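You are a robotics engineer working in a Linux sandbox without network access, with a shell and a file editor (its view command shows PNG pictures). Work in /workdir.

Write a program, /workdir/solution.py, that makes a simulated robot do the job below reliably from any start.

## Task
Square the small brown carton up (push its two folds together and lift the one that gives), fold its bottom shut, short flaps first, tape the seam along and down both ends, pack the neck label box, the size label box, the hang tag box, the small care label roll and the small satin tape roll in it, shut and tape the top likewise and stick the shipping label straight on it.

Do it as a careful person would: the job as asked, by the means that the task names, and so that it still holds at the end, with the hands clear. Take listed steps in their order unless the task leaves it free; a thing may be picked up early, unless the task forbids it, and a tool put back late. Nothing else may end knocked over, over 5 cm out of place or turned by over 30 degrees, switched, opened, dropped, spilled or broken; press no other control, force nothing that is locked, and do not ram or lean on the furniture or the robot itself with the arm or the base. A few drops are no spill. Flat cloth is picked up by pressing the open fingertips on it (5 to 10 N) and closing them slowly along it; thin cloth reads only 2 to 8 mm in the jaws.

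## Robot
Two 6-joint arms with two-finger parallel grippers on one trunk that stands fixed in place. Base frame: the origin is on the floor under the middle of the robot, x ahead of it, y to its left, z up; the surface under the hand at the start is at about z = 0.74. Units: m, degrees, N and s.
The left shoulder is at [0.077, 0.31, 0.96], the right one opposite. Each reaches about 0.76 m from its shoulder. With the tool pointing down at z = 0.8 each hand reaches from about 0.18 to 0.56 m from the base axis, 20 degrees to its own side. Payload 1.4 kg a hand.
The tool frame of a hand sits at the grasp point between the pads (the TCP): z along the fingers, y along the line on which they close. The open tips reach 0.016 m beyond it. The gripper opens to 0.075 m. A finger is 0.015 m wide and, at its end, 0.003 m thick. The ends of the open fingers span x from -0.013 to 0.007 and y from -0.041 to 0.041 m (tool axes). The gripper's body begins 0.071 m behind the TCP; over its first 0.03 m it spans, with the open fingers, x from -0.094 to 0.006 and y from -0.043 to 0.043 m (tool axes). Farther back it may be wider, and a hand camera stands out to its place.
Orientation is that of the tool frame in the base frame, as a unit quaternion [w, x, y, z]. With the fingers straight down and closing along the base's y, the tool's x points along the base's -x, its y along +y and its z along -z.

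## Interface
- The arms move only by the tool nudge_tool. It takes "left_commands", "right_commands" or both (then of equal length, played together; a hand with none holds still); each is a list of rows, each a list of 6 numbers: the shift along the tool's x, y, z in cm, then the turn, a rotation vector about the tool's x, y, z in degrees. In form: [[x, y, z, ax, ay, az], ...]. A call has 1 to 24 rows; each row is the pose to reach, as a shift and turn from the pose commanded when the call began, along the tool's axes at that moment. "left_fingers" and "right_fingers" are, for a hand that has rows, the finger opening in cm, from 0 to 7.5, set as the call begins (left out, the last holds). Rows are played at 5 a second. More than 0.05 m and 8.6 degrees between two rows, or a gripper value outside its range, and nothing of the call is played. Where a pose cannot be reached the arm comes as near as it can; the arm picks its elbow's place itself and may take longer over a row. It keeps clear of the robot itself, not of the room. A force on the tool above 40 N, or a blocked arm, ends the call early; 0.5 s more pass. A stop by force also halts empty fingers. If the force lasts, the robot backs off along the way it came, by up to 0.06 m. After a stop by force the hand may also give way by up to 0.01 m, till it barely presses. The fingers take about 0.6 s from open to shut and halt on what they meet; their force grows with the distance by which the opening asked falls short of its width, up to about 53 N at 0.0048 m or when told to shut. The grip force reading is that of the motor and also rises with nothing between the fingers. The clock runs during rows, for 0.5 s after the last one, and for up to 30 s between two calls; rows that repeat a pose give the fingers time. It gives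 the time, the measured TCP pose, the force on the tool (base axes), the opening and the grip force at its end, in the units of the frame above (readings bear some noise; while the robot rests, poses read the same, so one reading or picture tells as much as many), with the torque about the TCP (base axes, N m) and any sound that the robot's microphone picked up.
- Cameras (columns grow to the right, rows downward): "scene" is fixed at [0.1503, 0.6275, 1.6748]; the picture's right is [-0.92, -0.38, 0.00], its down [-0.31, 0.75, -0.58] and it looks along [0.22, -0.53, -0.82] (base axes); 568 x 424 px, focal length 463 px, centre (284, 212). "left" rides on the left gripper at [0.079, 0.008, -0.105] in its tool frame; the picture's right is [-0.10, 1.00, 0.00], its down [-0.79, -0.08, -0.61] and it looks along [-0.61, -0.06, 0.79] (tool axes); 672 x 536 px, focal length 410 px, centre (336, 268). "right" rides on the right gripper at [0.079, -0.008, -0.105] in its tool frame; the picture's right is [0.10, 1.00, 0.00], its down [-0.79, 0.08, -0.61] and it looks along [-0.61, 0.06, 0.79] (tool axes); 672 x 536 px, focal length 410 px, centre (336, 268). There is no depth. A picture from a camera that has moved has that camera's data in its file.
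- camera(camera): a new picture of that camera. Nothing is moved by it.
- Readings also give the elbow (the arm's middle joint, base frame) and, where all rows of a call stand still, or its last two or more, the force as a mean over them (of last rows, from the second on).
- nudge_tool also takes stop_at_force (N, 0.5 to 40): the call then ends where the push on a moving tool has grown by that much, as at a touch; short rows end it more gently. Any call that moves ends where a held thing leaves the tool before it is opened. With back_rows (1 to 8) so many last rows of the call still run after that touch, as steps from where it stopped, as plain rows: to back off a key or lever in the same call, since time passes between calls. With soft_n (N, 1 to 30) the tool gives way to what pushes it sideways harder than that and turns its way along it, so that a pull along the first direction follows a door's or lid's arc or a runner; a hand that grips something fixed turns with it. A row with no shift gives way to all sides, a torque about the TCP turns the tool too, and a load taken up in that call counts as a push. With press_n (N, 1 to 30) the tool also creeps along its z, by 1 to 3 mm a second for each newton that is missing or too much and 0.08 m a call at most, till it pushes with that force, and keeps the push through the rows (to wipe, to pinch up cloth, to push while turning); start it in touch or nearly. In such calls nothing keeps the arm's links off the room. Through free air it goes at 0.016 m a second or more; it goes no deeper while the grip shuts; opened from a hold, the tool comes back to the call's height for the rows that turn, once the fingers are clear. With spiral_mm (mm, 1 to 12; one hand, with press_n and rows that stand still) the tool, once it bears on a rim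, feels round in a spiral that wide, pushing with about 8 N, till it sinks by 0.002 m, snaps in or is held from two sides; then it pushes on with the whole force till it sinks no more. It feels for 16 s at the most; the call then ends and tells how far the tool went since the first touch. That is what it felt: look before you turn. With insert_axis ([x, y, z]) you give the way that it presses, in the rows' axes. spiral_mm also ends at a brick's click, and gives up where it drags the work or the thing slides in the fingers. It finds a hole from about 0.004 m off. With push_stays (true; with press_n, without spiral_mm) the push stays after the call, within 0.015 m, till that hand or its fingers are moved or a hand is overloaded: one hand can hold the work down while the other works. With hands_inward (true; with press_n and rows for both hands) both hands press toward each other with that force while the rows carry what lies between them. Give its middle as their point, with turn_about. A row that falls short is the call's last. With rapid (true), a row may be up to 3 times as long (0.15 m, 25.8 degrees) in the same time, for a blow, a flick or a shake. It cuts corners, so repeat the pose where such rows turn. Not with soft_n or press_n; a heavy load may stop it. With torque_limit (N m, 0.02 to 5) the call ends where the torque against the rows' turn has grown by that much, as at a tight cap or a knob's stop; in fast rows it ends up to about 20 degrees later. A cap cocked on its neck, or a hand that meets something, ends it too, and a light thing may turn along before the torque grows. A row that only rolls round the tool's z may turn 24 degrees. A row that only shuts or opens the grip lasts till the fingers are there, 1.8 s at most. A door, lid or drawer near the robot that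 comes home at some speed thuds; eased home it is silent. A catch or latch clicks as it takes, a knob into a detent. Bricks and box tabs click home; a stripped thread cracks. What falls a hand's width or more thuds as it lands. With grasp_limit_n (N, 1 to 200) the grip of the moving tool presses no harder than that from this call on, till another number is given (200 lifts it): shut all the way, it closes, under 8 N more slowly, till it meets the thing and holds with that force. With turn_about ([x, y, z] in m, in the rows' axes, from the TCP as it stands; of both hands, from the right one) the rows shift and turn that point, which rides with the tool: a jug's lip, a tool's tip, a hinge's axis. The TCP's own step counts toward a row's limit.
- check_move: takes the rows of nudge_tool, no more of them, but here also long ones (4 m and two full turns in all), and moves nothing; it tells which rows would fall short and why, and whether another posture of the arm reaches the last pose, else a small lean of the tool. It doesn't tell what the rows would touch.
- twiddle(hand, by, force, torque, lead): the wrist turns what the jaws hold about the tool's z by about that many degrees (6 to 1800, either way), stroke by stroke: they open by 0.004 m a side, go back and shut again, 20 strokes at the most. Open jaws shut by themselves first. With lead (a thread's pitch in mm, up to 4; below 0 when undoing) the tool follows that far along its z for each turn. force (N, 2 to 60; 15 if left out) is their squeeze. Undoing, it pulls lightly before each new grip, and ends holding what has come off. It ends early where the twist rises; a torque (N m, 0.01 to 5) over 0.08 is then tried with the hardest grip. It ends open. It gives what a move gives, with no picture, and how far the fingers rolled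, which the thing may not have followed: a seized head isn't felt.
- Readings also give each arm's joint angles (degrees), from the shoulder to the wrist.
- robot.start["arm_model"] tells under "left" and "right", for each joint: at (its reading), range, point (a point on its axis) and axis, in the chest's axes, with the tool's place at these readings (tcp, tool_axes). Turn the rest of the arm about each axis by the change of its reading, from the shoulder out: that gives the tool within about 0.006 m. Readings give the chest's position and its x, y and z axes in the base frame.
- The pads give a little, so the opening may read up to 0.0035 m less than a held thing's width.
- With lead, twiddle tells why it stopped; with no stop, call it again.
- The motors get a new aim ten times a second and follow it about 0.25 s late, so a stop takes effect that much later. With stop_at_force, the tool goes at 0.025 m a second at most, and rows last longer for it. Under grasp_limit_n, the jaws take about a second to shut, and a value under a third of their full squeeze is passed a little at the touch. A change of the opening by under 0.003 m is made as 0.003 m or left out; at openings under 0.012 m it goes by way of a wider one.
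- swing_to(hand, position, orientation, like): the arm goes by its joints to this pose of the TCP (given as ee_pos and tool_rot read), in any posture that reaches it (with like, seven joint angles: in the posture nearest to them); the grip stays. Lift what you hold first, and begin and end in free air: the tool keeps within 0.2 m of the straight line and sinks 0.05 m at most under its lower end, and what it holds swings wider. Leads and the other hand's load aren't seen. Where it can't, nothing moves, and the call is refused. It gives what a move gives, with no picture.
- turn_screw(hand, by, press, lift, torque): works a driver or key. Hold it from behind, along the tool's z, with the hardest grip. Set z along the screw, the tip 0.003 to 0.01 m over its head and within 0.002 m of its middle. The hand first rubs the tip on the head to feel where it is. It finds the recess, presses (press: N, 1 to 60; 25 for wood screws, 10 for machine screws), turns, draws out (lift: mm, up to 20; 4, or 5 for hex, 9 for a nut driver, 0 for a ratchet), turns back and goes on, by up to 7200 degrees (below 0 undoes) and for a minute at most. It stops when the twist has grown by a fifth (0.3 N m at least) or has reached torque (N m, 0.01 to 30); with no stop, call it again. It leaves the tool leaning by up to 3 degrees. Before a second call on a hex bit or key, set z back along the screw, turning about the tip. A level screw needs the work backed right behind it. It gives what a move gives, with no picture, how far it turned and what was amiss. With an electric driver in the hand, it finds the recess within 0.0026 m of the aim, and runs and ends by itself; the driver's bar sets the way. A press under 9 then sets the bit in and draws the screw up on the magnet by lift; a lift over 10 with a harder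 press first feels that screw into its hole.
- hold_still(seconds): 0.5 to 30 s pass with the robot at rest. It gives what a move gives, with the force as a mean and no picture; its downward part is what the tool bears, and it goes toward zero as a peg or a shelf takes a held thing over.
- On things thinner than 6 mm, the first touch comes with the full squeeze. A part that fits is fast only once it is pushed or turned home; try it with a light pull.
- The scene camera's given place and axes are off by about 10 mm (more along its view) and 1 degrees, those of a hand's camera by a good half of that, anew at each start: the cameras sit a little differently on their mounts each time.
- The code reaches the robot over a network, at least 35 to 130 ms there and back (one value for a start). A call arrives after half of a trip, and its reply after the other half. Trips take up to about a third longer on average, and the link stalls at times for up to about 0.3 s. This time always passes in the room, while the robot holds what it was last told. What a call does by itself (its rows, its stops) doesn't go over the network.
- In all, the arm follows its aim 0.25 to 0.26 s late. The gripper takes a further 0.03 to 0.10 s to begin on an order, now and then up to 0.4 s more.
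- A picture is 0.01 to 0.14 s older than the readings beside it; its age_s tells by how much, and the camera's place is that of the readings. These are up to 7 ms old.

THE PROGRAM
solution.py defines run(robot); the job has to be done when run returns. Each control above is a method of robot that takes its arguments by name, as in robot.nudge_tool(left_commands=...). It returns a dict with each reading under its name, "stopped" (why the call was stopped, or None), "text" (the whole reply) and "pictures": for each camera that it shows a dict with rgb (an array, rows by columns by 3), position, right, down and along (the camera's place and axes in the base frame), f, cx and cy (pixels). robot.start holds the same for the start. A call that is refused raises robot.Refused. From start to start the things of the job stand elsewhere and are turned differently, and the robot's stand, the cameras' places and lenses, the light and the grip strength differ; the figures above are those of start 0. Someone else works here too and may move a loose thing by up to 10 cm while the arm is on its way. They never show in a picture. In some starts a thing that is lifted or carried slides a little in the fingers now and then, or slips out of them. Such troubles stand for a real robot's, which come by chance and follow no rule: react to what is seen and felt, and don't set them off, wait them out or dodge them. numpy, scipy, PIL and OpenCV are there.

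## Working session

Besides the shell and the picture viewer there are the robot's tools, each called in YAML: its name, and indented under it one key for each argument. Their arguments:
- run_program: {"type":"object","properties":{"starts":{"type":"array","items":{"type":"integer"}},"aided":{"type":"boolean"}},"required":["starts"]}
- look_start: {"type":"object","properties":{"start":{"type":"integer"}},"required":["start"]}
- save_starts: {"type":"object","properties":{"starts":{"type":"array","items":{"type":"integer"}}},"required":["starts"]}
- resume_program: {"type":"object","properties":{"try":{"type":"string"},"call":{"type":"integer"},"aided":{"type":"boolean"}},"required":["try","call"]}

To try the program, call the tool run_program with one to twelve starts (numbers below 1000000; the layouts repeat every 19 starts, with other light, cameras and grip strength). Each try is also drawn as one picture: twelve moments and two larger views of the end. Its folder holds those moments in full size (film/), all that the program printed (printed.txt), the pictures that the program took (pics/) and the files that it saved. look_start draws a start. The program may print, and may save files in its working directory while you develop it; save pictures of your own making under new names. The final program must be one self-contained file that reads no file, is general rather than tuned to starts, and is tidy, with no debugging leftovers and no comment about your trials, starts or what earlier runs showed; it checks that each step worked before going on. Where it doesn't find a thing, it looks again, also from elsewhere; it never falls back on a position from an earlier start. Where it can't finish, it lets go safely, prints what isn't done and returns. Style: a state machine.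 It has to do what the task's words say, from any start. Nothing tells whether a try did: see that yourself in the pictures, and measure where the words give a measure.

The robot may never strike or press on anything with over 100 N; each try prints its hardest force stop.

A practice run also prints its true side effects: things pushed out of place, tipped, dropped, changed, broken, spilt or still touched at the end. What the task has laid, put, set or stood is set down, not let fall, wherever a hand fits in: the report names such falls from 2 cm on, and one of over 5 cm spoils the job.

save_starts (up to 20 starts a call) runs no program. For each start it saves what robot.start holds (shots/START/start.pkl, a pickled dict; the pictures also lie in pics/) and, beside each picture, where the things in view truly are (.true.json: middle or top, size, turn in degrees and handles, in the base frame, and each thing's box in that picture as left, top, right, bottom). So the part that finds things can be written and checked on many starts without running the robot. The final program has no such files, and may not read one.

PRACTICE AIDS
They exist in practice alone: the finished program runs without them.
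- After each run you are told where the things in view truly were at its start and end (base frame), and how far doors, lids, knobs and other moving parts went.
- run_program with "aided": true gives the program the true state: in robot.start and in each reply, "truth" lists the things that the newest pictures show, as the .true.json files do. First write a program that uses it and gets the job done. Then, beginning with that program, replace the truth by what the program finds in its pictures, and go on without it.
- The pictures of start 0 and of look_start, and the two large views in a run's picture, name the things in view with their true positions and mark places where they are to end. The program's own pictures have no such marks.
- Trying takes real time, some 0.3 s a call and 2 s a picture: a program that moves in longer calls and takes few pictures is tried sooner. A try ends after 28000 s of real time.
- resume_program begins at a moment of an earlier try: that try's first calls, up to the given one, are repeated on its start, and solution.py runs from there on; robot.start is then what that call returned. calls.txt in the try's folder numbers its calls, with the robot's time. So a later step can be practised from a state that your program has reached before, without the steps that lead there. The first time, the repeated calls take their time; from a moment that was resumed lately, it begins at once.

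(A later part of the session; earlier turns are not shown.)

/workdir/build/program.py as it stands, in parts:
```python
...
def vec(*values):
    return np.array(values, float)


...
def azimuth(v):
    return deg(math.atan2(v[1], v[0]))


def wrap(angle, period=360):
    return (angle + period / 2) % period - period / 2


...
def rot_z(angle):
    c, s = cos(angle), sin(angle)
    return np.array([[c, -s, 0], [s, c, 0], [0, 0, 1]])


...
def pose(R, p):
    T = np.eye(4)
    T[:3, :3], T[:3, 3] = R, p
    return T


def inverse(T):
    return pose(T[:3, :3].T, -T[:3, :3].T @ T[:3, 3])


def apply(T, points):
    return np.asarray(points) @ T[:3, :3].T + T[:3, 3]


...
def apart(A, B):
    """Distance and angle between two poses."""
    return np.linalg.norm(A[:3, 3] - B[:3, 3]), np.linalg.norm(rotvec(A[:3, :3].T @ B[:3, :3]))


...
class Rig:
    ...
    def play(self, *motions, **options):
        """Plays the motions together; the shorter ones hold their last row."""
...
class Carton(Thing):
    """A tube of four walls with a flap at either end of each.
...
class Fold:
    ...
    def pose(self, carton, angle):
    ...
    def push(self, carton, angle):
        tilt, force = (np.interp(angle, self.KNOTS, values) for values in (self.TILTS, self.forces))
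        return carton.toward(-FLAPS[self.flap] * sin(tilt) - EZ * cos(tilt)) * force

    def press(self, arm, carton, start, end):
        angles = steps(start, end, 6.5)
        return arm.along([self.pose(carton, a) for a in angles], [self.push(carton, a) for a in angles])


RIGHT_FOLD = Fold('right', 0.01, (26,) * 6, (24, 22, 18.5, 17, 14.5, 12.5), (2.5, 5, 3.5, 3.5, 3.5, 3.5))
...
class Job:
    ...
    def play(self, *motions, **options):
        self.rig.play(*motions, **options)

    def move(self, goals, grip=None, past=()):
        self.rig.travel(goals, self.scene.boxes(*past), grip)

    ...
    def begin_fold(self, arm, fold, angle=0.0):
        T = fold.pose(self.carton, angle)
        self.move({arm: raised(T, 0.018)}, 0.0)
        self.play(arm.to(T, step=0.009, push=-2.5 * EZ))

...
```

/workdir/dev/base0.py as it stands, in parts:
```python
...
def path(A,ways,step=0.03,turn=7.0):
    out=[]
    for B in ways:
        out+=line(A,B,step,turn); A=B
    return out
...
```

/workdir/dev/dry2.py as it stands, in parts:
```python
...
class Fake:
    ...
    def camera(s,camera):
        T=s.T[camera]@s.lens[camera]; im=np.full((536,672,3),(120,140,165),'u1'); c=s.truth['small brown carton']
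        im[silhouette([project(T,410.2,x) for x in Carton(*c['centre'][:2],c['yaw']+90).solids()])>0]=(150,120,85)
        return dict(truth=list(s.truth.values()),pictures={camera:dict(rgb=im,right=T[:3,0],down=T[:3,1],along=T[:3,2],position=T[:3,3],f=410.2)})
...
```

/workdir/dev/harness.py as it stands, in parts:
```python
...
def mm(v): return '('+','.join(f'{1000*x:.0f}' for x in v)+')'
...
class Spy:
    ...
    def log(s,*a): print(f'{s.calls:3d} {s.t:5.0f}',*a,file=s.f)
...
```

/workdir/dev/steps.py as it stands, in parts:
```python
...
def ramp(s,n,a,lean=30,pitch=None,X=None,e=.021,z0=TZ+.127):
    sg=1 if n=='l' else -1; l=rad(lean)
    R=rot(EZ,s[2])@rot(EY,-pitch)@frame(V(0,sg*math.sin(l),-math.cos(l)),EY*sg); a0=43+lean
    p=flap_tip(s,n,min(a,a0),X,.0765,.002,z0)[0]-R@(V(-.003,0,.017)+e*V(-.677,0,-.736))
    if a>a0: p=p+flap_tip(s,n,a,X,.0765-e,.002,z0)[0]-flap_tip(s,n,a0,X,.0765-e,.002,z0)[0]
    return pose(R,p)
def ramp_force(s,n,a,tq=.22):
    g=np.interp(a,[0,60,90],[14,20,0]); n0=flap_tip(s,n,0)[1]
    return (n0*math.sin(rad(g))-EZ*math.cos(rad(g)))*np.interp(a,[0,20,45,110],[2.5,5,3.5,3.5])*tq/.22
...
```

```bash
cd /workdir/runs; sed -n '/STATE.*review_tube/,$p' 063_start3/log.txt | grep -v travel | cut -c1-200; for k in 0 11 7; do echo == $k; sed -n '/STATE.*fold_short/,$p' 063_start$k/log.txt | grep -v travel | cut -c1-200; done
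```

```text
 99   158 STATE 6 review_tube
109   168     fit q0.93 carton (412,-8) 0.3 lying w53 n0 f0 r0 l0 |  [ov14]
109   168 STATE 7 stand_up
112   179   stand_up:[2199] R lag(1,-1,0) F[-3, -3, 1] w59.8 | 
113   180   stand_up:[2200] R lag(6,4,10) F[0, 0, -5] w2.5 | 
114   184   stand_up:[2203] R lag(19,6,6) F[-8, -3, -4] w2.5 | 
115   185   stand_up:[2204] R lag(5,7,11) F[10, 2, 6] w2.5 | 
116   187   stand_up:[2205] R lag(3,3,5) F[5, 1, 1] w39.7 | 
117   188   stand_up:[2206] R lag(-0,4,-3) F[1, 1, -3] w39.7 | 
117   188 STATE 8 review_tube
120   191     fit q0.64 carton (382,-2) -2.9 inverted w47 n0 f0 r0 l0 | err (3,3,-1) 0 tilt 90 f0 l0 b-6 W46 r-0 [ov15]
120   191     fit q0.64 carton (382,-2) -2.9 inverted w47 n0 f0 r0 l0 | err (3,3,-1) 0 tilt 90 f0 l0 b-6 W46 r-0 [ov16]
120   191     fit q0.11 carton (453,7) 3.1 lying w32 n0 f0 r0 l0 | err (-121,48,124) -6 tilt 90 f0 l0 b-6 W46 r-0 [ov17]
120   191     fit q0.21 carton (454,18) -1.4 lying w54 n0 f0 r0 l0 | err (-121,126,0) -1 tilt 90 f0 l0 b-6 W46 r-0 [ov18]
120   191 STATE 9 bring_to_station
122   199   bring_to_station:[2217] L lag(-1,-0,-2) F[0, 2, 3] w39.9 R lag(-2,-3,-3) F[1, -1, 3] w39.7 | err (3,3,-1) 0 tilt 90 r-0 l0 f0 b-6 W46
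123   201   bring_to_station:[2218] L lag(-1,-1,-2) F[-1, 1, 4] w2.5 R lag(0,-1,-5) F[0, -2, 2] w2.5 | err (1,-0,-1) 0 tilt 90 r0 l-0 f0 b-6 W47
124   202   bring_to_station:[2220] L lag(-0,-1,-0) F[-1, 3, -4] w2.5 R lag(1,-1,-3) F[-5, -6, -3] w2.5 | err (1,-0,7) 0 tilt 90 r0 l-0 f0 b-6 W47
125   206   bring_to_station:[2227] L lag(-4,-3,-3) F[-9, 6, -4] w2.5 R lag(2,-4,-5) F[7, 5, 2] w2.5 | err (-3,-0,6) 0 tilt 91 r0 l-0 f0 b-6 W135
127   218   bring_to_station:[2227] L lag(-0,-2,-2) F[-4, 8, -5] w2.5 R lag(1,-2,-4) F[-9, -1, -5] w2.5 | err (-0,-1,6) -1 tilt 91 r-0 l0 W92 f0 b-6
128   218   bring_to_station:[2230] L lag(-2,-1,-1) F[3, -2, 4] w2.5 R lag(-0,-1,-1) F[0, 0, 4] w2.5 | err (-1,-2,2) -1 tilt 91 r-1 l0 W92 f0 b-6
129   220   bring_to_station:[2231] L lag(-2,-2,-4) F[2, -2, 3] w39.7 R lag(-0,-1,-1) F[-1, 0, 0] w39.7 | err (-2,-2,-1) -1 tilt 90 l0 r-1 W92 f0 b-6
130   221   bring_to_station/lift:[2232] L lag(-1,-1,-1) F[3, -7, 5] w39.7 R lag(5,1,3) F[-9, -3, -4] w39.7 | err (-2,-2,-1) -1 tilt 90 l0 r-1 f0 W92 b-6
130   221 STATE 10 review_station
134   228     fit q0.83 carton (407,-25) 41.8 inverted w91 n0 f0 r0 l0 | err (2,1,-1) 0 tilt 90 f0 l0 b-6 r-1 W92 [ov19]
134   228 STATE 11 bring_to_station
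134   228 STATE 12 park_gun
136   232     fit q0.68 tape gun (431,-480) 0.5 | err (3,-0) z769 2 tilt 0 [ov20]
138   237   park_gun/swing_gun:[2258] R lag(-7,5,-4) F[1, 0, 2] w49.6 | err (2,1,-1) 0 tilt 90 l0 b-6 f0 W92 r-1
139   239   park_gun/swing_gun:[2258] R lag(-4,3,-4) F[1, 0, 4] w21.8 | err (2,1,-1) 0 tilt 90 l0 b-6 f0 W92 r-1
140   242   park_gun/swing_gun:[2258] R lag(-6,0,-4) F[1, -1, 4] w21.8 | err (2,1,-1) 0 tilt 90 l0 b-6 f0 W92 r-1
141   243   park_gun/swing_gun:[2258] R lag(-4,2,-5) F[0, 1, 2] w49.8 | err (2,1,-1) 0 tilt 90 l0 b-6 f0 W92 r-1
142   245   park_gun/swing_gun/lift:[2258] R lag(3,-1,-2) F[-1, 0, -4] w49.8 | err (2,1,-1) 0 tilt 90 l0 b-6 f0 W92 r-1
142   245 STATE 13 park_gun
144   247     fit q0.89 tape gun (374,-519) 40.7 | err (2,-1) z769 -1 tilt 0 [ov21]
144   247 STATE 14 fold_short_flaps
147   256   fold_short_flaps/begin_fold:[2270] R lag(-1,4,-1) F[0, 1, 8] w0.0 | err (4,-1,0) 2 tilt 90 r-1 b-6 f0 l0
148   257   fold_short_flaps:[2272] R lag(3,0,2) F[-5, -7, 3] w0.0 | err (2,1,-1) 2 tilt 90 r10 b-6 f0 l0
149   259   fold_short_flaps:[2272] R lag(0,7,8) F[-2, -2, 5] w0.0 | err (-4,8,-1) 2 tilt 90 r52 b-6 f0 l0 W86
150   261   fold_short_flaps:[2272] R lag(16,-11,23) F[3, 1, 12] w0.0 | err (-15,18,-1) 2 tilt 90 r75 b-8 f0 l0
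150   261 PRINT fold_short_flaps: the right flap did not fold
151   262   let_go:[] L lag(-1,1,-2) F[5, 2, 3] w74.5 R lag(18,-10,25) F[-2, -3, 8] w14.7 | err (-15,17,-1) 2 tilt 90 r76 b-8 f0 l0
152   264   let_go/lift:[] L lag(2,3,-1) F[-4, -4, -5] w74.5 | err (-15,17,-1) 2 tilt 90 r76 b-8 f0 l0
153   265   let_go/lift:[] R lag(10,-4,4) F[1, -1, -3] w14.9 | err (-28,29,-1) 2 tilt 90 r58 b-8 f0 l0
153   265 STATE 15 review_flaps
153   265 PRINT review_flaps: no free way was found
154   277   let_go:[] L lag(-0,2,-1) F[-3, -2, -3] w74.5 R lag(7,-5,5) F[3, 1, -3] w30.0 | err (-31,27,-1) 1 tilt 90 r58 b-8 f0 l0
155   278   let_go/lift:[] L lag(2,4,0) F[-4, -4, -6] w74.5 | err (-31,27,-1) 1 tilt 90 r58 b-8 f0 l0
156   280   let_go/lift:[] R lag(6,-4,-2) F[-7, -8, -3] w30.0 | err (-33,28,-1) 1 tilt 90 r41 b-8 f0 l0
156   280 STATE 16 review_flaps
== 0
168   309 STATE 17 fold_short_flaps
171   317   fold_short_flaps/begin_fold:[2270] R lag(0,1,-0) F[2, 1, 8] w0.0 | err (3,0,0) 1 tilt 90 r-1 b-5 f0 l-0
172   319   fold_short_flaps:[2272] R lag(3,-2,1) F[-4, -9, 2] w0.0 | err (1,0,-1) 2 tilt 90 r14 b-5 f0 l-0
173   321   fold_short_flaps:[2272] R lag(-1,5,1) F[-3, -4, 3] w0.0 | err (-5,5,-1) 2 tilt 90 r59 b-5 f0 l-0 W86
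174   323   fold_short_flaps:[2272] R lag(16,-7,26) F[2, 1, 13] w0.0 | err (-13,15,-1) 2 tilt 90 r75 b-8 f0 l-0
174   323 PRINT fold_short_flaps: the right flap did not fold
175   324   let_go:[] L lag(-3,1,-3) F[0, 0, 2] w74.5 R lag(19,-7,28) F[-1, -1, 9] w14.7 | err (-14,14,-1) 2 tilt 90 r79 b-8 f0 l-0
176   325   let_go/lift:[] L lag(2,3,-1) F[-4, -4, -4] w74.5 | err (-14,14,-1) 2 tilt 90 r79 b-8 f0 l-0
177   327   let_go/lift:[] R lag(7,-5,3) F[1, -1, -3] w15.0 | err (-29,22,-1) 2 tilt 90 r62 b-8 f0 l-0
177   327 STATE 18 review_flaps
== 11
179   299 STATE 17 fold_short_flaps
182   308   fold_short_flaps/begin_fold:[2270] R lag(-1,-1,-2) F[1, 2, 8] w0.0 | err (4,2,0) 2 tilt 90 r-1 b-6 f0 l-0
183   310   fold_short_flaps:[2272] R lag(1,-2,1) F[-6, -8, 2] w0.0 | err (-2,5,-1) 3 tilt 90 r12 b-6 f0 l-0
184   312   fold_short_flaps:[2272] R lag(4,7,13) F[-7, -8, 3] w0.0 | err (-15,22,-1) 3 tilt 90 r47 b-9 f0 l-0 W79
185   314   fold_short_flaps:[2272] R lag(12,-8,23) F[2, 0, 14] w0.0 | err (-16,34,-1) -0 tilt 90 r74 b-10 f0
187   320   fold_short_flaps:[2275] R lag(0,-4,-2) F[6, 8, 2] w0.0 | err (-27,44,-1) -0 tilt 90 r41 b-10 f0 l-0
189   324     fit q0.61 carton (377,27) 36.5 inverted w91 n0 f0 r62 l0 | err (8,7,-1) 6 tilt 90 r41 l-0 b-10 f0 W85 [ov24]
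192   332   fold_short_flaps/begin_fold:[2277] R lag(-7,2,-0) F[4, 2, 7] w0.0 | err (7,10,2) 6 tilt 90 l-1 W85 f0 b-10 r41
193   334   fold_short_flaps:[2279] R lag(-4,1,1) F[-8, -3, 3] w0.0 | err (9,6,-1) 6 tilt 90 l14 f0 W86 b-10 r41
194   336   fold_short_flaps:[2279] R lag(4,-2,-0) F[-8, -5, 2] w0.0 | err (11,5,-1) 6 tilt 90 l60 f-1 W87 b-10 r41
195   337   fold_short_flaps:[2279] R lag(-8,7,10) F[-2, 3, 13] w0.0 | err (28,-16,-1) 7 tilt 90 l80 W87 f-2 b-10 r53
196   338   fold_short_flaps:[2280] R lag(-9,9,15) F[6, 5, 6] w0.0 | err (28,-16,-1) 7 tilt 90 l76 W87 f-2 b-10 r41
196   338 STATE 18 fold_far_flap
199   348   fold_far_flap/begin_fold:[2290] L lag(0,2,2) F[1, 3, 6] w0.0 | err (27,-16,-1) 7 tilt 90 l76 W87 f-2 b-10 r41
200   349   fold_far_flap:[2292] L lag(2,-1,6) F[5, 3, 8] w0.0 | err (22,-21,-1) 7 tilt 90 l76 W87 b1 f-2 r41
201   350   fold_far_flap:[2293] L lag(-28,7,-43) F[5, 1, 3] w0.0 | err (26,-17,-1) 7 tilt 90 l76 W87 f-1 b-6 r41
201   350 PRINT fold_far_flap: the far flap is stuck
202   352   let_go:[] L lag(-9,2,-17) F[0, 0, -4] w15.0 R lag(-8,9,16) F[4, 3, 3] w15.0 | err (26,-17,-1) 7 tilt 90 l76 W87 f-1 b-6 r41
203   353   let_go/lift:[] L lag(1,-1,2) F[-1, -3, -4] w15.0 | err (26,-17,-1) 7 tilt 90 l76 W87 f-1 b-6 r41
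204   354   let_go/lift:[] R lag(-3,5,1) F[-1, 2, -4] w15.0 | err (40,-28,-1) 8 tilt 90 l54 W87 f-1 b-6 r41
204   354 STATE 19 review_flaps
204   354 PRINT review_flaps: no free way was found
205   366   let_go:[] L lag(-0,-0,1) F[0, -1, 0] w29.9 R lag(-3,3,3) F[2, 1, -2] w29.9 | err (39,-29,-1) 8 tilt 90 l53 W86 f-1 b-6 r41
206   367   let_go/lift:[] L lag(2,-1,2) F[0, -4, -5] w29.9 | err (39,-29,-1) 8 tilt 90 l53 W86 f-1 b-6 r41
207   368   let_go/lift:[] R lag(1,2,-2) F[-7, -4, -4] w29.9 | err (39,-29,-1) 8 tilt 90 l42 f-1 W86 b-6 r41
207   368 STATE 20 review_flaps
== 7
179   306 STATE 19 fold_short_flaps
182   315   fold_short_flaps/begin_fold:[2270] R lag(-0,-1,1) F[2, 1, 7] w0.0 | err (2,-0,0) 2 tilt 90 r-1 b-5 f0 l1
183   316   fold_short_flaps:[2272] R lag(1,-1,2) F[-5, -9, 3] w0.0 | err (-7,7,-1) 3 tilt 90 r13 b-5 f0 l1
184   318   fold_short_flaps:[2272] R lag(5,5,18) F[0, -2, 8] w0.0 | err (-20,22,-1) 3 tilt 90 r42 b-9 f0 l1
185   321   fold_short_flaps:[2272] R lag(13,-9,25) F[1, 1, 14] w0.0 | err (-17,33,-1) -1 tilt 90 r75 b-8 f0
187   326   fold_short_flaps:[2275] R lag(-2,-3,-1) F[7, 8, 2] w0.0 | err (-32,49,-1) -1 tilt 90 r42 b-8 f0 l1
189   331     fit q0.37 carton (389,12) 42.0 inverted w91 n0 f0 r62 l0 | err (-10,13,-1) -0 tilt 90 r42 l1 b-8 f0 W85 [ov32]
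189   331     find q0.41 carton (387,14) 42.1 inverted w91 n0 f0 r62 l0 | err (-8,10,-1) -1 tilt 90 r42 l1 b-8 f0 W85 [ov33]
191   333     fit q0.33 carton (389,13) 42.1 inverted w91 n0 f0 r62 l0 | err (-10,12,-1) -1 tilt 90 r42 b-8 f0 l1 [ov34]
191   333     find q0.33 carton (388,14) 42.1 inverted w91 n0 f0 r62 l0 | err (-9,10,-1) -1 tilt 90 r42 b-8 f0 l1 [ov35]
191   333 PRINT fold_short_flaps: the carton does not look as it should
192   335   let_go:[] L lag(-0,-1,-0) F[-2, 4, -6] w74.7 R lag(-2,-2,-2) F[0, 0, 1] w15.0 | err (-32,48,-1) -1 tilt 90 r42 b-8 f0 l1
193   336   let_go/lift:[] L lag(2,-1,1) F[-3, 2, -7] w74.7 | err (-32,48,-1) -1 tilt 90 r42 b-8 f0 l1
194   338   let_go/lift:[] R lag(3,1,-1) F[-8, -8, -3] w15.0 | err (-32,48,-1) -1 tilt 90 r42 b-8 f0 l1
194   338 STATE 20 review_flaps
```

```bash
cd /workdir && grep -n "def " dev/steps.py dev/top.py | cut -c1-150; sed -n '/^def ramp/,/^def shut/p' dev/steps.py | head -80
```

```text
dev/steps.py:3:def at(C): return lambda a,b,z:(C@V(a,b,z,1))[:3]
dev/steps.py:4:def flat(b):
dev/steps.py:6:def grasp_rot(b,h,p,yaw,rounds=False,lift=.05):
dev/steps.py:16:def move_good(b,h,name,to,yaw):
dev/steps.py:24:def drag(b,C,D,f=7):
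dev/steps.py:25:    def hands(C,z):
dev/steps.py:33:def square(b):
dev/steps.py:40:    def arc(t):
dev/steps.py:43:    def fence(t): return tip(down(yaw,0,-np.interp(t,[20,60,100],[13,30,52])),P(-.115,0,.001))
dev/steps.py:49:def fork(C,t,d=.04,out=0.,pitch=0):
dev/steps.py:52:def clamp(h,p,inward,beta,tau=25,cam=1):
dev/steps.py:60:def best(b,h,options):
dev/steps.py:63:def stand_path(b,h,C,th,x1,y1,g,sp,t0=35):
dev/steps.py:73:def stand(b,h='right',x1=.425,y1=-.05):
dev/steps.py:82:def upK(x,y,psi): return pose(rot(EZ,psi)@np.column_stack([-EY,-EZ,EX]),V(x,y,TZ+.127))
dev/steps.py:83:def standing(b):
dev/steps.py:87:def pinch_pose(h,x,y,psi,th,pitch,depth=.028,along=0.):
dev/steps.py:90:def pinches(s,pitch=35): return {h:pinch_pose(h,*s,pitch) for h in SIDES}
dev/steps.py:91:def shear(b,states,pitch=35):
dev/steps.py:97:def grab(b,s):
dev/steps.py:99:def loose(b,w=.04): b.play(left=[b.goal('left')]*3,right=[b.goal('right')]*3,lf=w,rf=w)
dev/steps.py:101:def things(b):
dev/steps.py:109:def lump(s,top=.254): return {'carton':(pose(rot(EZ,s[2]),V(s[0],s[1],TZ+top/2)),V(.075*math.sin(rad(s[3]))+.004,.114+.075*abs(math.c
dev/steps.py:110:def short_tip(h,s,phi,lean=18,d=.055,c=-.04,off=.004):
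dev/steps.py:114:def shorts(b,s,a0,a1,step=7,**k):
dev/steps.py:117:def flaps(b,tag=''):
dev/steps.py:120:def long_tip(s,side,phi,a=0.,d=.055,off=.004):
dev/steps.py:123:def longs(b,s,top=95,sf=85):
dev/steps.py:129:    def sweep(a0,a1,step=7):
dev/steps.py:133:def straddle(s,c,z,p,lam=15,sp=1,a=.06,w=.075,z0=TZ+.127+.0505):
dev/steps.py:136:def flap_tip(s,name,phi,along=0.,d=.06,off=.004,z0=TZ+.127):
dev/steps.py:142:def folder(b,s,names,angles,others,alongs=(0,0),d=.06,torque=.2,z0=TZ+.127,most=55):
dev/steps.py:148:    def sweep(a0,a1,step=6,torque=torque,rest=0):
dev/steps.py:153:def force(b,h):
dev/steps.py:157:def lag(b,hands=SIDES): print('   ',[(force(b,h).round(1),((b.T[h]-b.goal(h))[:3,3]*1000).round()) for h in hands])
dev/steps.py:158:def pick(b,h,Rs,tips,boxes,others=None,w=0,cost=None,wo=0):
dev/steps.py:165:def local(s,X,Y,Z,z0=TZ+.127): return V(s[0],s[1],z0)+rot(EZ,s[2])@V(X,Y,Z)
dev/steps.py:166:def bridge(s,up,X=-.022,lean=37,z0=TZ+.127):
dev/steps.py:168:def shut(b,s,z0=TZ+.127,e='b'):
dev/steps.py:176:    def sweep(h,P,n,a0,a1,hold,share):
dev/steps.py:190:def ramp(s,n,a,lean=30,pitch=None,X=None,e=.021,z0=TZ+.127):
dev/steps.py:196:def ramp_force(s,n,a,tq=.22):
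dev/steps.py:199:def shortflaps(b,s,z0=TZ+.127,top=112):
dev/steps.py:213:def ramp2(s,n,a,lean,pitch,along,e=.021,z0=TZ+.127):
dev/steps.py:220:def long_force(s,n,a):
dev/steps.py:223:def shut2(b,s,z0=TZ+.127,AL=-.085):
dev/steps.py:238:def straddle2(s,X,Y,Z,pitch=40,z0=TZ+.127,w=.075):
dev/steps.py:241:def shut3(b,s,z0=TZ+.127,AL=-.07):
dev/top.py:4:def upright(b):
dev/top.py:7:def pinch_top(h,s,up=0.):
dev/top.py:9:def carry(b,s,s1,B):
dev/top.py:15:def tops(b,n): return b.truth[f"c {dict(b='front',f='back',l='left',r='right')[n]} top flap"]['now']
dev/top.py:16:def close(b,s,B,z0=Z0):
dev/top.py:19:    def press(n,AL,spans,Bx,extra=1):
dev/top.py:36:def close2(b,s,B,z0=Z0,where=upright):
dev/top.py:37:    def bx(sf,bk,fr):
dev/top.py:40:    def sweep(P,n,a0,a1,k=1):
def ramp(s,n,a,lean=30,pitch=None,X=None,e=.021,z0=TZ+.127):
    sg=1 if n=='l' else -1; l=rad(lean)
    R=rot(EZ,s[2])@rot(EY,-pitch)@frame(V(0,sg*math.sin(l),-math.cos(l)),EY*sg); a0=43+lean
    p=flap_tip(s,n,min(a,a0),X,.0765,.002,z0)[0]-R@(V(-.003,0,.017)+e*V(-.677,0,-.736))
    if a>a0: p=p+flap_tip(s,n,a,X,.0765-e,.002,z0)[0]-flap_tip(s,n,a0,X,.0765-e,.002,z0)[0]
    return pose(R,p)
def ramp_force(s,n,a,tq=.22):
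    g=np.interp(a,[0,60,90],[14,20,0]); n0=flap_tip(s,n,0)[1]
    return (n0*math.sin(rad(g))-EZ*math.cos(rad(g)))*np.interp(a,[0,20,45,110],[2.5,5,3.5,3.5])*tq/.22
def shortflaps(b,s,z0=TZ+.127,top=112):
    K=upK(*s[:3]); K[2,3]=z0; bx=lambda l,r:carton_boxes(K,90,{'lb':l,'rb':r,**{k+'t':90*(z0<.8) for k in 'lrfb'}}); arm=b.arm['right']
    for n in 'rl':
        if n=='r': P=lambda a:ramp(s,n,a,26,np.interp(a,[0,100],[24,12]),.01,z0=z0); end=top
        else: P=lambda a:ramp(s,n,a,np.interp(a,[60,92],[30,37]),np.interp(a,[0,80],[18,3]),np.interp(a,[0,1],[-.02,-.02]),z0=z0); end=98
        B=bx(0,0 if n=='r' else 62)
        print([(round(arm.margin(P(a))),clear(arm,arm.ik(P(a)),0,bx(*((0,a) if n=='r' else (a,90))),.004)) for a in (0,40,70,end)])
        travel(b,{**things(b),**B},right=shift(P(0),EZ*.018),rf=0); flaps(b,'above'); b.go(right=P(0),step=.009,rp=-EZ*2); flaps(b,'on'); lag(b,['right'])
        for a0,a1 in ((0,18),(18,40),(40,70),(70,end)):
            W=np.linspace(a0,a1,2+int((a1-a0)/7))[1:]
            b.play(right=[P(a) for a in W],rp=[ramp_force(s,n,a)*(1.7 if n=='l' and a>75 else 1) for a in W]); flaps(b,f'{n}{a1}'); lag(b,['right'])
        if n=='r':
            b.wait(3); b.play(right=[P(a) for a in (100,88,76,64,52,40)],rp=[EZ*0]); flaps(b,'free'); s=standing(b)

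def ramp2(s,n,a,lean,pitch,along,e=.021,z0=TZ+.127):
    o={'l':EY,'r':-EY,'f':-EX,'b':EX}[n]; fw=EX if n in 'lr' else -EY; l=rad(lean)
    R=rot(np.cross(-EZ,fw),pitch)@frame(o*math.sin(l)-EZ*math.cos(l),o); side=-np.sign(R[2,1])*min(1,pitch/10)
    d=V(-.677,.13*side,-.736); c=V(-.003,.003*side,.017)+e*d; w=R@d; a0=90-deg(math.atan2(w[2],-w@o)); R=rot(EZ,s[2])@R
    p=flap_tip(s,n,min(a,a0),along,.0765,.002,z0)[0]-R@c
    if a>a0: k=.0765-e*math.hypot(w[2],w@o); p=p+flap_tip(s,n,a,along,k,.002,z0)[0]-flap_tip(s,n,a0,along,k,.002,z0)[0]
    return pose(R,p)
def long_force(s,n,a):
    g=np.interp(a,[0,50,90],[18,22,0]); n0=flap_tip(s,n,0)[1]
    return (n0*math.sin(rad(g))-EZ*math.cos(rad(g)))*np.interp(a,[0,14,40,70,93],[4,8.5,5.5,5.5,7])
def shut2(b,s,z0=TZ+.127,AL=-.085):
```

```bash
cd /workdir && ls runs/063_start3/film/ && cat dev/crop.py dev/mont.py | head -30; cat dev/top.py
```

```text
00_0s.png
01_18s.png
02_41s.png
03_54s.png
04_75s.png
05_98s.png
06_118s.png
07_141s.png
08_174s.png
09_198s.png
10_242s.png
11_280s.png
import sys,glob,cv2,numpy as np
run,cam,n,x0,y0,x1,y1,sc=sys.argv[1:9]; fs=sorted(glob.glob(f'/workdir/runs/{run}*/pics/*{cam}.png'),key=lambda f:int(f.split('/')[-1].split('_')[0]))[-int(n):]
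cv2.imwrite('/workdir/tmp/m.png',np.hstack([cv2.resize(cv2.imread(f)[int(y0):int(y1),int(x0):int(x1)],None,fx=float(sc),fy=float(sc),interpolation=cv2.INTER_CUBIC) for f in fs]))
import sys,glob
from PIL import Image, ImageDraw
# usage: mont.py out cols scale files...
out,cols,sc=sys.argv[1],int(sys.argv[2]),float(sys.argv[3]); fs=sys.argv[4:]
ims=[Image.open(f).convert('RGB') for f in fs]
W=int(max(i.width for i in ims)*sc); H=int(max(i.height for i in ims)*sc)
rows=(len(ims)+cols-1)//cols
M=Image.new('RGB',(W*cols,H*rows))
for k,(f,i) in enumerate(zip(fs,ims)):
    s=min(W/i.width,H/i.height); i=i.resize((int(i.width*s),int(i.height*s)),Image.LANCZOS)
    ImageDraw.Draw(i).text((3,2),f.split('/')[-1][:-4],fill=(255,255,0))
    M.paste(i,((k%cols)*W,(k//cols)*H))
M.save(out)
from pack import *
import steps
Z0=TZ+.054
def upright(b):
    c=b.truth['c']; psi=c['yaw']+90; p=V(*c['centre'])-rot(EZ,psi)@V(.07675,.0026,0); return V(p[0],p[1],psi,90)
steps.standing=upright
def pinch_top(h,s,up=0.):
    sg=1 if h=='left' else -1; return tip(down(s[2],35),local(s,0,sg*.11175,.0465+.0765-.028+up,Z0))
def carry(b,s,s1,B):
    P=lambda q,up=0:{h:pinch_top(h,q,up) for h in SIDES}
    travel(b,{**B,**open_boxes(s)},**P(s,.05),lf=.04,rf=.04); b.go(**P(s),step=.015); b.play(**{h:[P(s)[h]]*4 for h in SIDES},lf=0,rf=0); flaps(b,'pinched')
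    W=[(s,.006),(s,.012)]+[(s+(s1-s)*t,.012) for t in np.linspace(0,1,11)[1:]]
    b.play(**{h:[P(*w)[h] for w in W] for h in SIDES},lp=[EZ*2],rp=[EZ*2]); flaps(b,'moved'); lag(b)
    b.go(**P(s1),step=.006,lp=EZ*0,rp=EZ*0); loose(b); b.go(**P(s1,.05)); flaps(b,'free')
def tops(b,n): return b.truth[f"c {dict(b='front',f='back',l='left',r='right')[n]} top flap"]['now']
def close(b,s,B,z0=Z0):
    K=upK(*s[:3]); K[2,3]=z0; bx=lambda sf,bk,fr:carton_boxes(K,90,{'lb':sf,'rb':sf,'bb':bk,'fb':fr,**{k+'t':90 for k in 'lrfb'}}); arm=b.arm['left']; ra=b.arm['right']
    H=ramp(s,'l',100,31,6,-.017,z0=z0); H1=shift(ramp(s,'l',103,31,20,-.04,z0=z0),EZ*.09+rot(EZ,s[2])@V(0,-.03,0)); b.go(right=H,step=.01,rp=-EZ*3.5); flaps(b,'bridge')
    def press(n,AL,spans,Bx,extra=1):
        P=lambda a:ramp2(s,n,a,17,40,AL,z0=z0); print([round(arm.margin(P(a))) for a in (0,45,93)])
        travel(b,{**B,**Bx},left=shift(P(0),EZ*.018),lf=0); b.go(left=P(0),step=.009,lp=-EZ*3)
        for a0,a1 in spans:
            W=np.linspace(a0,a1,2+int((a1-a0)/7))[1:]; e=dict(right=line(H,H1,n=3),rp=[EZ*0]) if (n,a0)==('b',46) else {}
            b.play(left=[P(a) for a in W],lp=[long_force(s,n,a)*extra for a in W],**e); flaps(b,f'{n}{a1}'); lag(b)
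        return P
    press('b',-.085,((0,30),(30,46),(46,62),(62,93)),bx(95,0,0))
    H=tip(rot(EZ,s[2])@rot(EY,-38)@rot(EX,30)@down(),local(s,.035,-.09,.0535,z0))
    travel(b,{**B,**bx(90,88,0)},right=shift(H,EZ*.025)); b.go(right=H,step=.008); b.play(right=[H]*2,rp=-EZ*8); flaps(b,'anchor')
    b.go(left=shift(b.goal('left'),EZ*.04),lp=[EZ*0]); s=upright(b); K=upK(*s[:3]); K[2,3]=z0
    P=press('f',-.07,((0,46),(46,93)),bx(90,90,0),1.25)
    b.wait(4); b.play(left=[P(a) for a in (82,70,58,46,36)],lp=[EZ*0]); flaps(b,'free'); s=upright(b); K=upK(*s[:3]); K[2,3]=z0
    d=.0378; S=lambda a:straddle2(s,-.07675+d*math.sin(rad(a))-.003*math.cos(rad(a)),.03,d*math.cos(rad(a))+.003*math.sin(rad(a)),z0=z0)
    travel(b,{**B,**bx(90,90,48)},left=shift(S(45),EZ*.02),lf=.075); W=np.linspace(45,90,7)
    b.play(left=[S(a) for a in W],lp=[flap_tip(s,'f',a)[1]*np.interp(a,[45,90],[1,9]) for a in W]); flaps(b,'straddle')
    b.play(left=[S(90)]*3,lp=-EZ*14,right=line(H,shift(H,EZ*.04),n=3),rp=[EZ*0]); flaps(b,'alone'); lag(b)
def close2(b,s,B,z0=Z0,where=upright):
    def bx(sf,bk,fr):
        K=upK(*s[:3]); K[2,3]=z0; return carton_boxes(K,90,{'lb':sf,'rb':sf,'bb':bk,'fb':fr,**{k+'t':90*(z0<.8) for k in 'lrfb'}})
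    H=ramp(s,'l',100,31,6,-.017,z0=z0); b.go(right=H,step=.01,rp=-EZ*3.5); flaps(b,'bridge')
    def sweep(P,n,a0,a1,k=1):
        W=np.linspace(a0,a1,2+int((a1-a0)/7))[1:]; b.play(left=[P(a) for a in W],lp=[long_force(s,n,a)*k for a in W]); flaps(b,f'{n}{a1}'); lag(b)
    P=lambda a:ramp2(s,'b',a,np.interp(a,[46,85],[3,-8]),np.interp(a,[46,85],[57,47]),-.08,z0=z0)
    travel(b,{**B,**bx(95,0,0)},left=shift(P(0),EZ*.018),lf=0); b.go(left=P(0),step=.009,lp=-EZ*3); b.pic('scene')
    sweep(P,'b',0,25); sweep(P,'b',25,45); b.pic('scene')
    b.go(right=shift(H,EZ*.06),step=.02,rp=[EZ*0]); b.go(right=shift(H,EZ*.11+rot(EZ,s[2])@V(-.02,-.04,0))); flaps(b,'up'); sweep(P,'b',45,93)
    H=tip(rot(EZ,s[2])@rot(EY,-38)@rot(EX,30)@down(),local(s,.035,-.085,.0535,z0))
    travel(b,{**B,**bx(90,88,0)},right=shift(H,EZ*.025)); b.go(right=H,step=.008); b.play(right=[H]*2,rp=-EZ*8); flaps(b,'anchor')
    b.go(left=shift(b.goal('left'),EZ*.04),lp=[EZ*0]); b.pic('scene'); s=where(b)
    P=lambda a:ramp2(s,'f',a,np.interp(a,[55,90],[21,35]),np.interp(a,[30,80],[25,12]),-.055,e=.022,z0=z0)
    travel(b,{**B,**bx(90,90,0)},left=shift(P(0),EZ*.018),lf=0); b.go(left=P(0),step=.009,lp=-EZ*3)
    sweep(P,'f',0,46,1.2); sweep(P,'f',46,90,1.2)
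    b.play(left=[P(90)]*3,lp=-EZ*13,right=line(H,shift(H,EZ*.04),n=3),rp=[EZ*0]); b.pic('scene'); flaps(b,'alone'); lag(b); b.pic('right'); flaps(b,'alone'); return where(b)
```

```bash
cd /workdir && cat runs/033_start7/printed.txt | cut -c1-200 | head -50; cat runs/053_start7/printed.txt | cut -c1-200 | sed -n 1,30p; sed -n '/^def flap_tip/,/^def folder/p' dev/steps.py; sed -n '/^def carton_boxes/,/^def /p' dev/geo.py
```

```text
[(21, [(1, 'finger', 'rb')]), (28, [(2, 'finger', 'rb')]), (31, []), (31, [])]
#73 above t=131.4 [0.348, -0.066, 0.866] -46.0 90 bb=-5.4 bt=0.6 bw=90.6 fb=0.1 lb=0.6 lw=89.4 rb=-0.0 rt=0.9 rw=89.4
#74 on t=132.4 [0.351, -0.066, 0.869] -45.0 90 bb=-5.4 bt=2.7 bw=90.7 fb=0.1 lb=0.6 lw=89.2 rb=-0.7 rt=0.9 rw=89.3
    [(array([ 0.5,  0.4, -4. ]), array([ 3., -2.,  4.]))]
#75 r18 t=133.6 [0.35, -0.064, 0.866] -45.0 90 bb=-5.4 bt=3.2 bw=91.0 fb=0.1 lb=0.6 lw=89.0 rb=13.4 rt=0.9 rw=89.0
    [(array([-1.4,  1. , -5.6]), array([ 3., -2.,  5.]))]
#76 r40 t=135.0 [0.349, -0.064, 0.866] -45.0 90 bb=-5.4 bt=3.2 bw=91.3 fb=0.1 lb=0.6 lw=88.7 rb=40.3 rt=0.9 rw=88.7
    [(array([ 0.4,  0.3, -5.3]), array([-0.,  3.,  3.]))]
#77 r70 t=136.6 [0.344, -0.061, 0.866] -45.0 90 bb=-5.4 bt=1.9 bw=93.2 fb=0.1 lb=0.6 lw=86.8 rb=74.7 rt=0.9 rw=86.8
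    [(array([-1.4,  0.8, -3. ]), array([ 2., -1., -2.]))]
#78 r112 t=138.6 [0.344, -0.062, 0.866] -45.0 90 bb=-5.7 bt=1.2 bw=92.2 fb=0.1 ft=1.0 lb=0.6 rb=116.8 rt=0.9 rw=87.8
    [(array([-1.2,  0.6, -2.8]), array([ 2., -5., -1.]))]
#80 free t=144.2 [0.346, -0.062, 0.866] -45.0 90 bb=-5.7 bt=1.2 bw=92.6 fb=0.1 lb=0.6 lw=87.4 rb=67.5 rt=0.9 rw=87.4
[(30, [(-1, 'finger', 'lb')]), (17, [(1, 'finger', 'lb')]), (11, [(2, 'finger', 'lb')]), (12, [(-2, 'finger', 'rb'), (0, 'body', 'rb'), (1, 'j5', 'bb')])]
#82 above t=151.6 [0.346, -0.062, 0.866] -45.0 90 bb=-5.7 bw=92.6 fb=0.1 ft=0.9 lb=0.6 lt=-1.2 lw=87.4 rb=67.5 rw=87.4
#83 on t=152.8 [0.346, -0.061, 0.868] -45.0 90 bb=-5.7 bw=92.6 fb=0.1 ft=0.3 lb=-0.7 lt=-1.2 lw=87.4 rb=67.4 rw=87.4
    [(array([ 0.9,  0.8, -3.5]), array([-5.,  1.,  3.]))]
#84 l18 t=154.0 [0.35, -0.061, 0.866] -45.0 90 bb=-5.7 bw=91.9 fb=0.1 ft=-0.2 lb=13.0 lt=-1.2 lw=88.1 rb=67.4 rw=88.1
    [(array([ 1.1, -1.7, -5.1]), array([-4.,  2.,  3.]))]
#85 l40 t=155.4 [0.353, -0.062, 0.866] -46.0 90 bb=-5.8 bw=90.7 fb=0.1 ft=-0.2 lb=39.7 lt=-1.2 lw=89.3 rb=67.4 rw=89.3
    [(array([-0. ,  0.4, -5.3]), array([ 2., -2.,  2.]))]
#86 l70 t=157.0 [0.353, -0.063, 0.866] -46.0 90 bb=-5.8 bw=91.8 fb=0.1 ft=-0.1 lb=72.2 lt=-1.2 lw=88.2 rb=69.9 rw=88.2
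    [(array([ 0.9, -1.6, -2.4]), array([-1.,  2., -2.]))]
#87 l98 t=158.6 [0.352, -0.063, 0.866] -46.0 90 bb=-5.8 bw=92.1 fb=0.1 ft=0.7 lb=109.8 lt=-1.2 lw=87.9 rb=104.4 rw=87.9
    [(array([ 0.7, -2. , -3.1]), array([-2.,  2., -7.]))]
pick left [-0.01 -0.82 -0.57] [-0.25  0.56 -0.79] 33 11 17
bridge margin 11.871638873315348 10.824659082240686 [(-2, 'finger', 'rb'), (2, 'body', 'fb'), (3, 'finger', 'lb'), (4, 'body', 'bb'), (4, 'body', 'rb'), (7, 'body', 'fw')]
#89 beside t=162.1 [0.352, -0.063, 0.866] -46.0 90 bb=-5.8 bw=92.1 fb=0.1 ft=0.7 lb=111.2 lt=-1.2 lw=87.9 rb=105.9
#90 b15 t=163.9 [0.35, -0.065, 0.866] -45.0 90 bb=4.1 bw=92.5 fb=0.1 ft=2.5 lb=114.4 lt=-1.2 lw=87.5 rb=109.1
    [(array([-2.8, -2.3, -1.1]), array([-0.,  0., -0.])), (array([ 1.2, -0.5, -3.6]), array([ -1.,   0., -12.]))]
  >91 ['the right forearm leant on something, up to 6 N']
#91 b32 t=165.1 [0.35, -0.066, 0.866] -45.0 90 bb=3.9 bw=92.7 fb=0.1 ft=2.8 lb=114.6 lt=-1.2 lw=87.3 rb=109.2
    [(array([-4.4, -5.6, -4.4]), array([12.,  9., -1.])), (array([ 1.4, -0.3, -3.5]), array([ -2.,   0., -12.]))]
  >92 ['the right forearm leant on something, up to 5 N']
#92 b50 t=166.5 [0.347, -0.069, 0.866] -45.0 90 bb=1.4 bw=92.7 fb=0.1 ft=5.3 lb=115.1 lt=-1.2 lw=87.3 rb=109.5
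    [(array([-5. , -5.5, -4.4]), array([19., 14., -7.])), (array([ 1.4, -0.3, -3.5]), array([ -3.,  -1., -12.]))]
#94 up t=168.0 [0.318, -0.094, 0.866] -46.0 90 bb=-1.8 bt=-1.5 bw=90.7 fb=0.1 lb=67.4 lw=89.3 rb=67.5 rw=89.3
pick right [ 0.66  0.23 -0.72] [-0.74  0.34 -0.57] 51 13 39
#95 round t=171.6 [0.317, -0.095, 0.866] -45.0 90 bb=-1.8 bt=-1.3 bw=91.1 fb=0.2 lb=67.4 lw=88.9 rb=67.4 rw=88.9
#96 b93 t=173.8 [0.312, -0.1, 0.866] -45.0 90 bb=-1.7 bt=-1.0 bw=91.3 fb=0.5 lb=67.3 lw=88.7 rb=67.3 rw=88.7
    [(array([0.4, 0.6, 0.9]), array([ -9.,  12., -27.])), (array([-1.3, -1.2,  1.3]), array([ 1.,  2., -1.]))]
#97 f30 t=176.2 [0.312, -0.1, 0.866] -45.0 90 bb=-1.7 bt=-1.0 bw=91.3 fb=0.5 lb=67.3 lw=88.7 rb=67.3 rw=88.7
    [(array([-1.3,  1.5,  2.7]), array([-16.,  12., -37.])), (array([-1.3, -1.1,  1.7]), array([ 5.,  8., -3.]))]
#98 f60 t=178.0 [0.311, -0.101, 0.866] -45.0 90 bb=-1.7 bt=-1.0 bw=91.3 fb=0.5 lb=67.3 lw=88.7 rb=67.3 rw=88.7
    [(array([-0.6,  1.7,  2.6]), array([-17.,  13., -39.])), (array([-1.5, -1.2,  2.1]), array([ -7.,  -2., -20.]))]
#99 f93 t=179.8 [0.312, -0.099, 0.866] -45.0 90 bb=-1.7 bt=0.4 bw=91.1 fb=4.4 lb=67.3 lw=88.9 rb=67.3 rw=88.9
    [(array([0.1, 2.2, 2.9]), array([-15.,  15., -40.])), (array([ 1.5,  0.4, -4.3]), array([-13.,  -8., -15.]))]
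#100 held t=187.4 [0.313, -0.099, 0.866] -45.0 90 bb=-1.7 bt=0.8 bw=91.0 fb=4.6 lb=67.3 lw=89.0 rb=67.3 rw=89.0
#102 free t=189.5 [0.313, -0.098, 0.866] -49.0 90 bb=-1.9 bt=0.9 bw=91.5 fb=1.4 lb=67.1 lw=88.5 rb=67.1 rw=88.5
def flap_tip(s,name,phi,along=0.,d=.06,off=.004,z0=TZ+.127):
    """point on the outside of a flap and its inward normal; name in l r f b"""
    o={'l':EY,'r':-EY,'f':-EX,'b':EX}[name]; f=rad(phi); Rz=rot(EZ,s[2]); short=name in 'lr'
    hinge=o*(.11175 if short else .07675)+EZ*(.0465 if short else .0505)+(EX if short else -EY)*along
    u=-o*math.sin(f)+EZ*math.cos(f); n=-o*math.cos(f)-EZ*math.sin(f)
    return V(s[0],s[1],z0)+Rz@(hinge+u*d-n*off),Rz@n
def folder(b,s,names,angles,others,alongs=(0,0),d=.06,torque=.2,z0=TZ+.127,most=55):
def carton_boxes(K,th=90,flaps={}):
    """K: tube centre, axes a,b,c. flaps: {'fb':deg inward}"""
    e=V(math.cos(rad(th)),0,math.sin(rad(th))); c0=-EX*L/2-e*W/2; cs=[c0,c0+EX*L,c0+EX*L+e*W,c0+e*W]; out={}
    for i,n in enumerate('frbl'):
        p,q=cs[i],cs[(i+1)%4]; d=unit(q-p); o=np.cross(EY,d); ln=np.linalg.norm(q-p); h=.0505 if i%2==0 else .0465; m=(p+q)/2+o*TH/2
        out[n+'w']=(K@pose(np.column_stack([d,EY,np.cross(d,EY)]),m),V(ln/2,h,TH/2))
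        for s,k in ((1,'t'),(-1,'b')):
            f=rad(flaps.get(n+k,0)); y=EY*s*math.cos(f)-o*math.sin(f)
            out[n+k]=(K@pose(np.column_stack([d,y,np.cross(d,y)]),m+EY*s*h+y*.03825),V(ln/2-.00275,.03825,TH/2))
    return out
def truth_carton(tr,K=None):
```

View /workdir/runs/063_start0/film/11_327s.png

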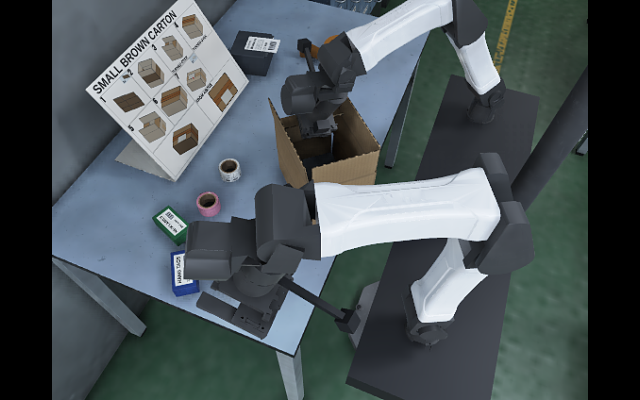

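```bash
cd /workdir && cat > tmp/c1.py <<'E'
import sys; sys.path[:0]=['/workdir/build','/workdir/dev']
import numpy as np, program as P
import steps as S
np.set_printoptions(suppress=True,precision=1,linewidth=200)
c=P.Carton(0,0,0,'inverted',90); s=(0,0,0,90)
for a in (0,20,40,60,70,80,95,112):
    A=S.ramp(s,'r',a,26,np.interp(a,[0,100],[24,12]),.01); B=P.RIGHT_FOLD.pose(c,a)
    print(a,1000*A[:3,3],1000*(B-A)[:3,3],round(P.apart(A,B)[1],1),S.ramp_force(s,'r',a),P.RIGHT_FOLD.push(c,a))
E
python tmp/c1.py; grep -n "rp\b\|def play" dev/ctl.py | head; sed -n '/def play/,/def go/p' dev/ctl.py | cut -c1-220
```

```text
0 [   6.4 -128.5  998.2] [5.2 0.  2.3] 0.0 [ 0.   0.6 -2.4] [ 0.   0.7 -2.4]
20 [   6.7 -102.3  994.4] [ 5.3 -0.   2.1] 0.0 [ 0.   1.4 -4.8] [ 0.   1.5 -4.6]
40 [  7.1 -78.9 981.8] [5.4 0.  1.9] 0.1 [ 0.   1.2 -3.6] [ 0.   1.3 -3.5]
60 [  7.4 -61.3 962. ] [5.5 0.  1.7] 0.0 [ 0.   1.2 -3.3] [ 0.   1.  -3.3]
70 [  7.6 -55.5 950.5] [5.5 0.1 1.2] 0.0 [ 0.   0.8 -3.4] [ 0.   0.7 -3.4]
80 [  7.8 -52.6 941.3] [5.5 0.3 0.7] 0.1 [ 0.   0.4 -3.5] [ 0.   0.4 -3.5]
95 [  8.1 -51.5 926.9] [5.6 0.2 0.6] 0.1 [ 0.   0.  -3.5] [ 0.   0.  -3.5]
112 [  8.1 -54.7 910.8] [5.5 0.2 0.5] 0.5 [ 0.   0.  -3.5] [ 0.   0.  -3.5]
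63:    def play(s,left=None,right=None,lf=None,rf=None,**kw):
73:    def joints(s,Q,lf=None,rf=None,lp=None,rp=None,**kw):
76:            p=lp if h=='left' else rp; a=s.arm[h]
    def play(s,left=None,right=None,lf=None,rf=None,**kw):
        P={h:list(p) for h,p in (('left',left),('right',right)) if p is not None}
        for h,f in (('left',lf),('right',rf)):
            if f is not None and h not in P: P[h]=[s.goal(h)]
        n=max(len(p) for p in P.values()); Q={}
        for h in P:
            a=s.arm[h]; P[h]+=[P[h][-1]]*(n-len(P[h])); Q[h]=[a.ik(T) for T in P[h]]
            bad=[(i,None if q is None else q.round()) for i,(q,T) in enumerate(zip(Q[h],P[h])) if a.margin(T)<-3]
            if bad: raise RuntimeError(f'{h} unreachable {bad[:2]} of {n}')
        return s.joints(Q,lf,rf,**kw)
    def joints(s,Q,lf=None,rf=None,lp=None,rp=None,**kw):
        N=len(next(iter(Q.values()))); PU={}
        for h in Q:
            p=lp if h=='left' else rp; a=s.arm[h]
            if p is not None and np.ndim(p)==2: PU[h]=[np.r_[v,0,0,0][:6] for v in list(p)+[p[-1]]*(N-len(p))]
            else: p=a.push if p is None else np.r_[p,0,0,0][:6]; PU[h]=[a.push+(p-a.push)*(k+1)/N for k in range(N)]
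            a.push=PU[h][-1]
        rows=[]; last={h:(s.arm[h].cmd,s.arm[h].aim,s.arm[h].dir) for h in Q}
        for k in range(len(next(iter(Q.values())))):
            new={}
            for h in Q:
                a=s.arm[h]; q=Q[h][k]; d=np.clip(last[h][2]+(q-last[h][1])/0.08,-1,1)
                new[h]=(fk(h,np.clip(q+a.band(q)*d+a.trim+a.give(q,PU[h][k]),LO+.2,HI-.2)),q,d)
            m=max(math.ceil(max(gap(last[h][0],new[h][0])[0]/.049,gap(last[h][0],new[h][0])[1]/8.5,1e-6)) for h in Q)
            for i in range(1,m): rows.append({h:(blend(last[h][0],new[h][0],i/m),last[h][1]+(new[h][1]-last[h][1])*i/m,new[h][2]) for h in Q})
            rows.append(new); last=new
        for i in range(0,len(rows),24):
            part=rows[i:i+24]; args={}
            for h in Q:
                I=inv(s.arm[h].cmd)
                args[h+'_commands']=[[float(v) for v in np.r_[(I@r[h][0])[:3,3]*100,deg(rotvec((I@r[h][0])[:3,:3]))]] for r in part]
            if i==0:
                if lf is not None: args['left_fingers']=lf*100
                if rf is not None: args['right_fingers']=rf*100
            r=s.robot.nudge_tool(**args,**kw); s.take(r)
            for h in Q: s.arm[h].cmd,s.arm[h].aim,s.arm[h].dir=part[-1][h]
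            extra=[l for l in r['text'].split('\n') if l and not l.startswith(('left_','right_','chest','time_s')) and 'joints allow' not in l and 'stops so far' not in l]
            if extra: print(f'  >{s.calls+1}',extra)
            if r['stopped'] or any('reach' in e for e in extra):
                s.mark()
                for h in Q: s.swing(h,s.T[h])
                r['stopped']=r['stopped'] or 'short'
                return r
            s.mark()
        return r
    def go(s,left=None,right=None,step=0.03,turn=6.5,**kw):
```

```bash
cd /workdir && cat >> dev/harness.py <<'E'
def show(job,tag,*arms):
    "truth of carton parts in the frame of the scene's carton"
    spy=job.rig.robot; c=job.carton; I=inverse(c.frame)@spy.to_world; out=[]
    for n,v in sorted(spy.truth.items()):
        k=n.replace('small brown carton','').split()
        if 'carton' not in n or 'inside' in n: continue
        if not k or k==['back','wall']: out.append(('F' if not k else 'B')+mm(apply(I,vec(*v['centre'])))+(f'y{wrap(v["yaw"]+azimuth(I[:3,0])+90,180):.0f}' if not k else ''))
        if 'now' in v and (k==['left','wall'] or 'flap' in k) and abs(v['now'])>1.5: out.append(f'{k[0][0]}{k[1][0]}{v["now"]:.0f}')
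    spy.log('SHOW',tag,*out,*(a.name[0].upper()+mm(rot_z(-c.yaw)@a.lag) for a in arms))
def scene_pic(job): job.rig.robot.camera(camera='scene')
E
cat > solution.py <<'E'
import sys,os; sys.path.insert(0,'/workdir/dev')
import harness
from harness import *
def exp(job):
    right=job.right; c=job.carton; job.move({job.left: job.left.rest}); scene_pic(job); show(job,'start')
    F=RIGHT_FOLD if os.getcwd().endswith('7') else replace(RIGHT_FOLD,along=-0.012)
    job.begin_fold(right,F); show(job,'on',right)
    A=[0,7,14,21,30,40,50,60,70,80,95,112]
    for a,b in zip(A,A[1:]):
        job.play(F.press(right,c,a,b)); show(job,b,right)
def run(robot):
    k=os.getcwd().split('start')[-1]
    harness.run(robot, resume=('063_start'+k,{'7':19,'11':17}[k]), edit=exp, count=0)
E
```

```text
(no output)
```

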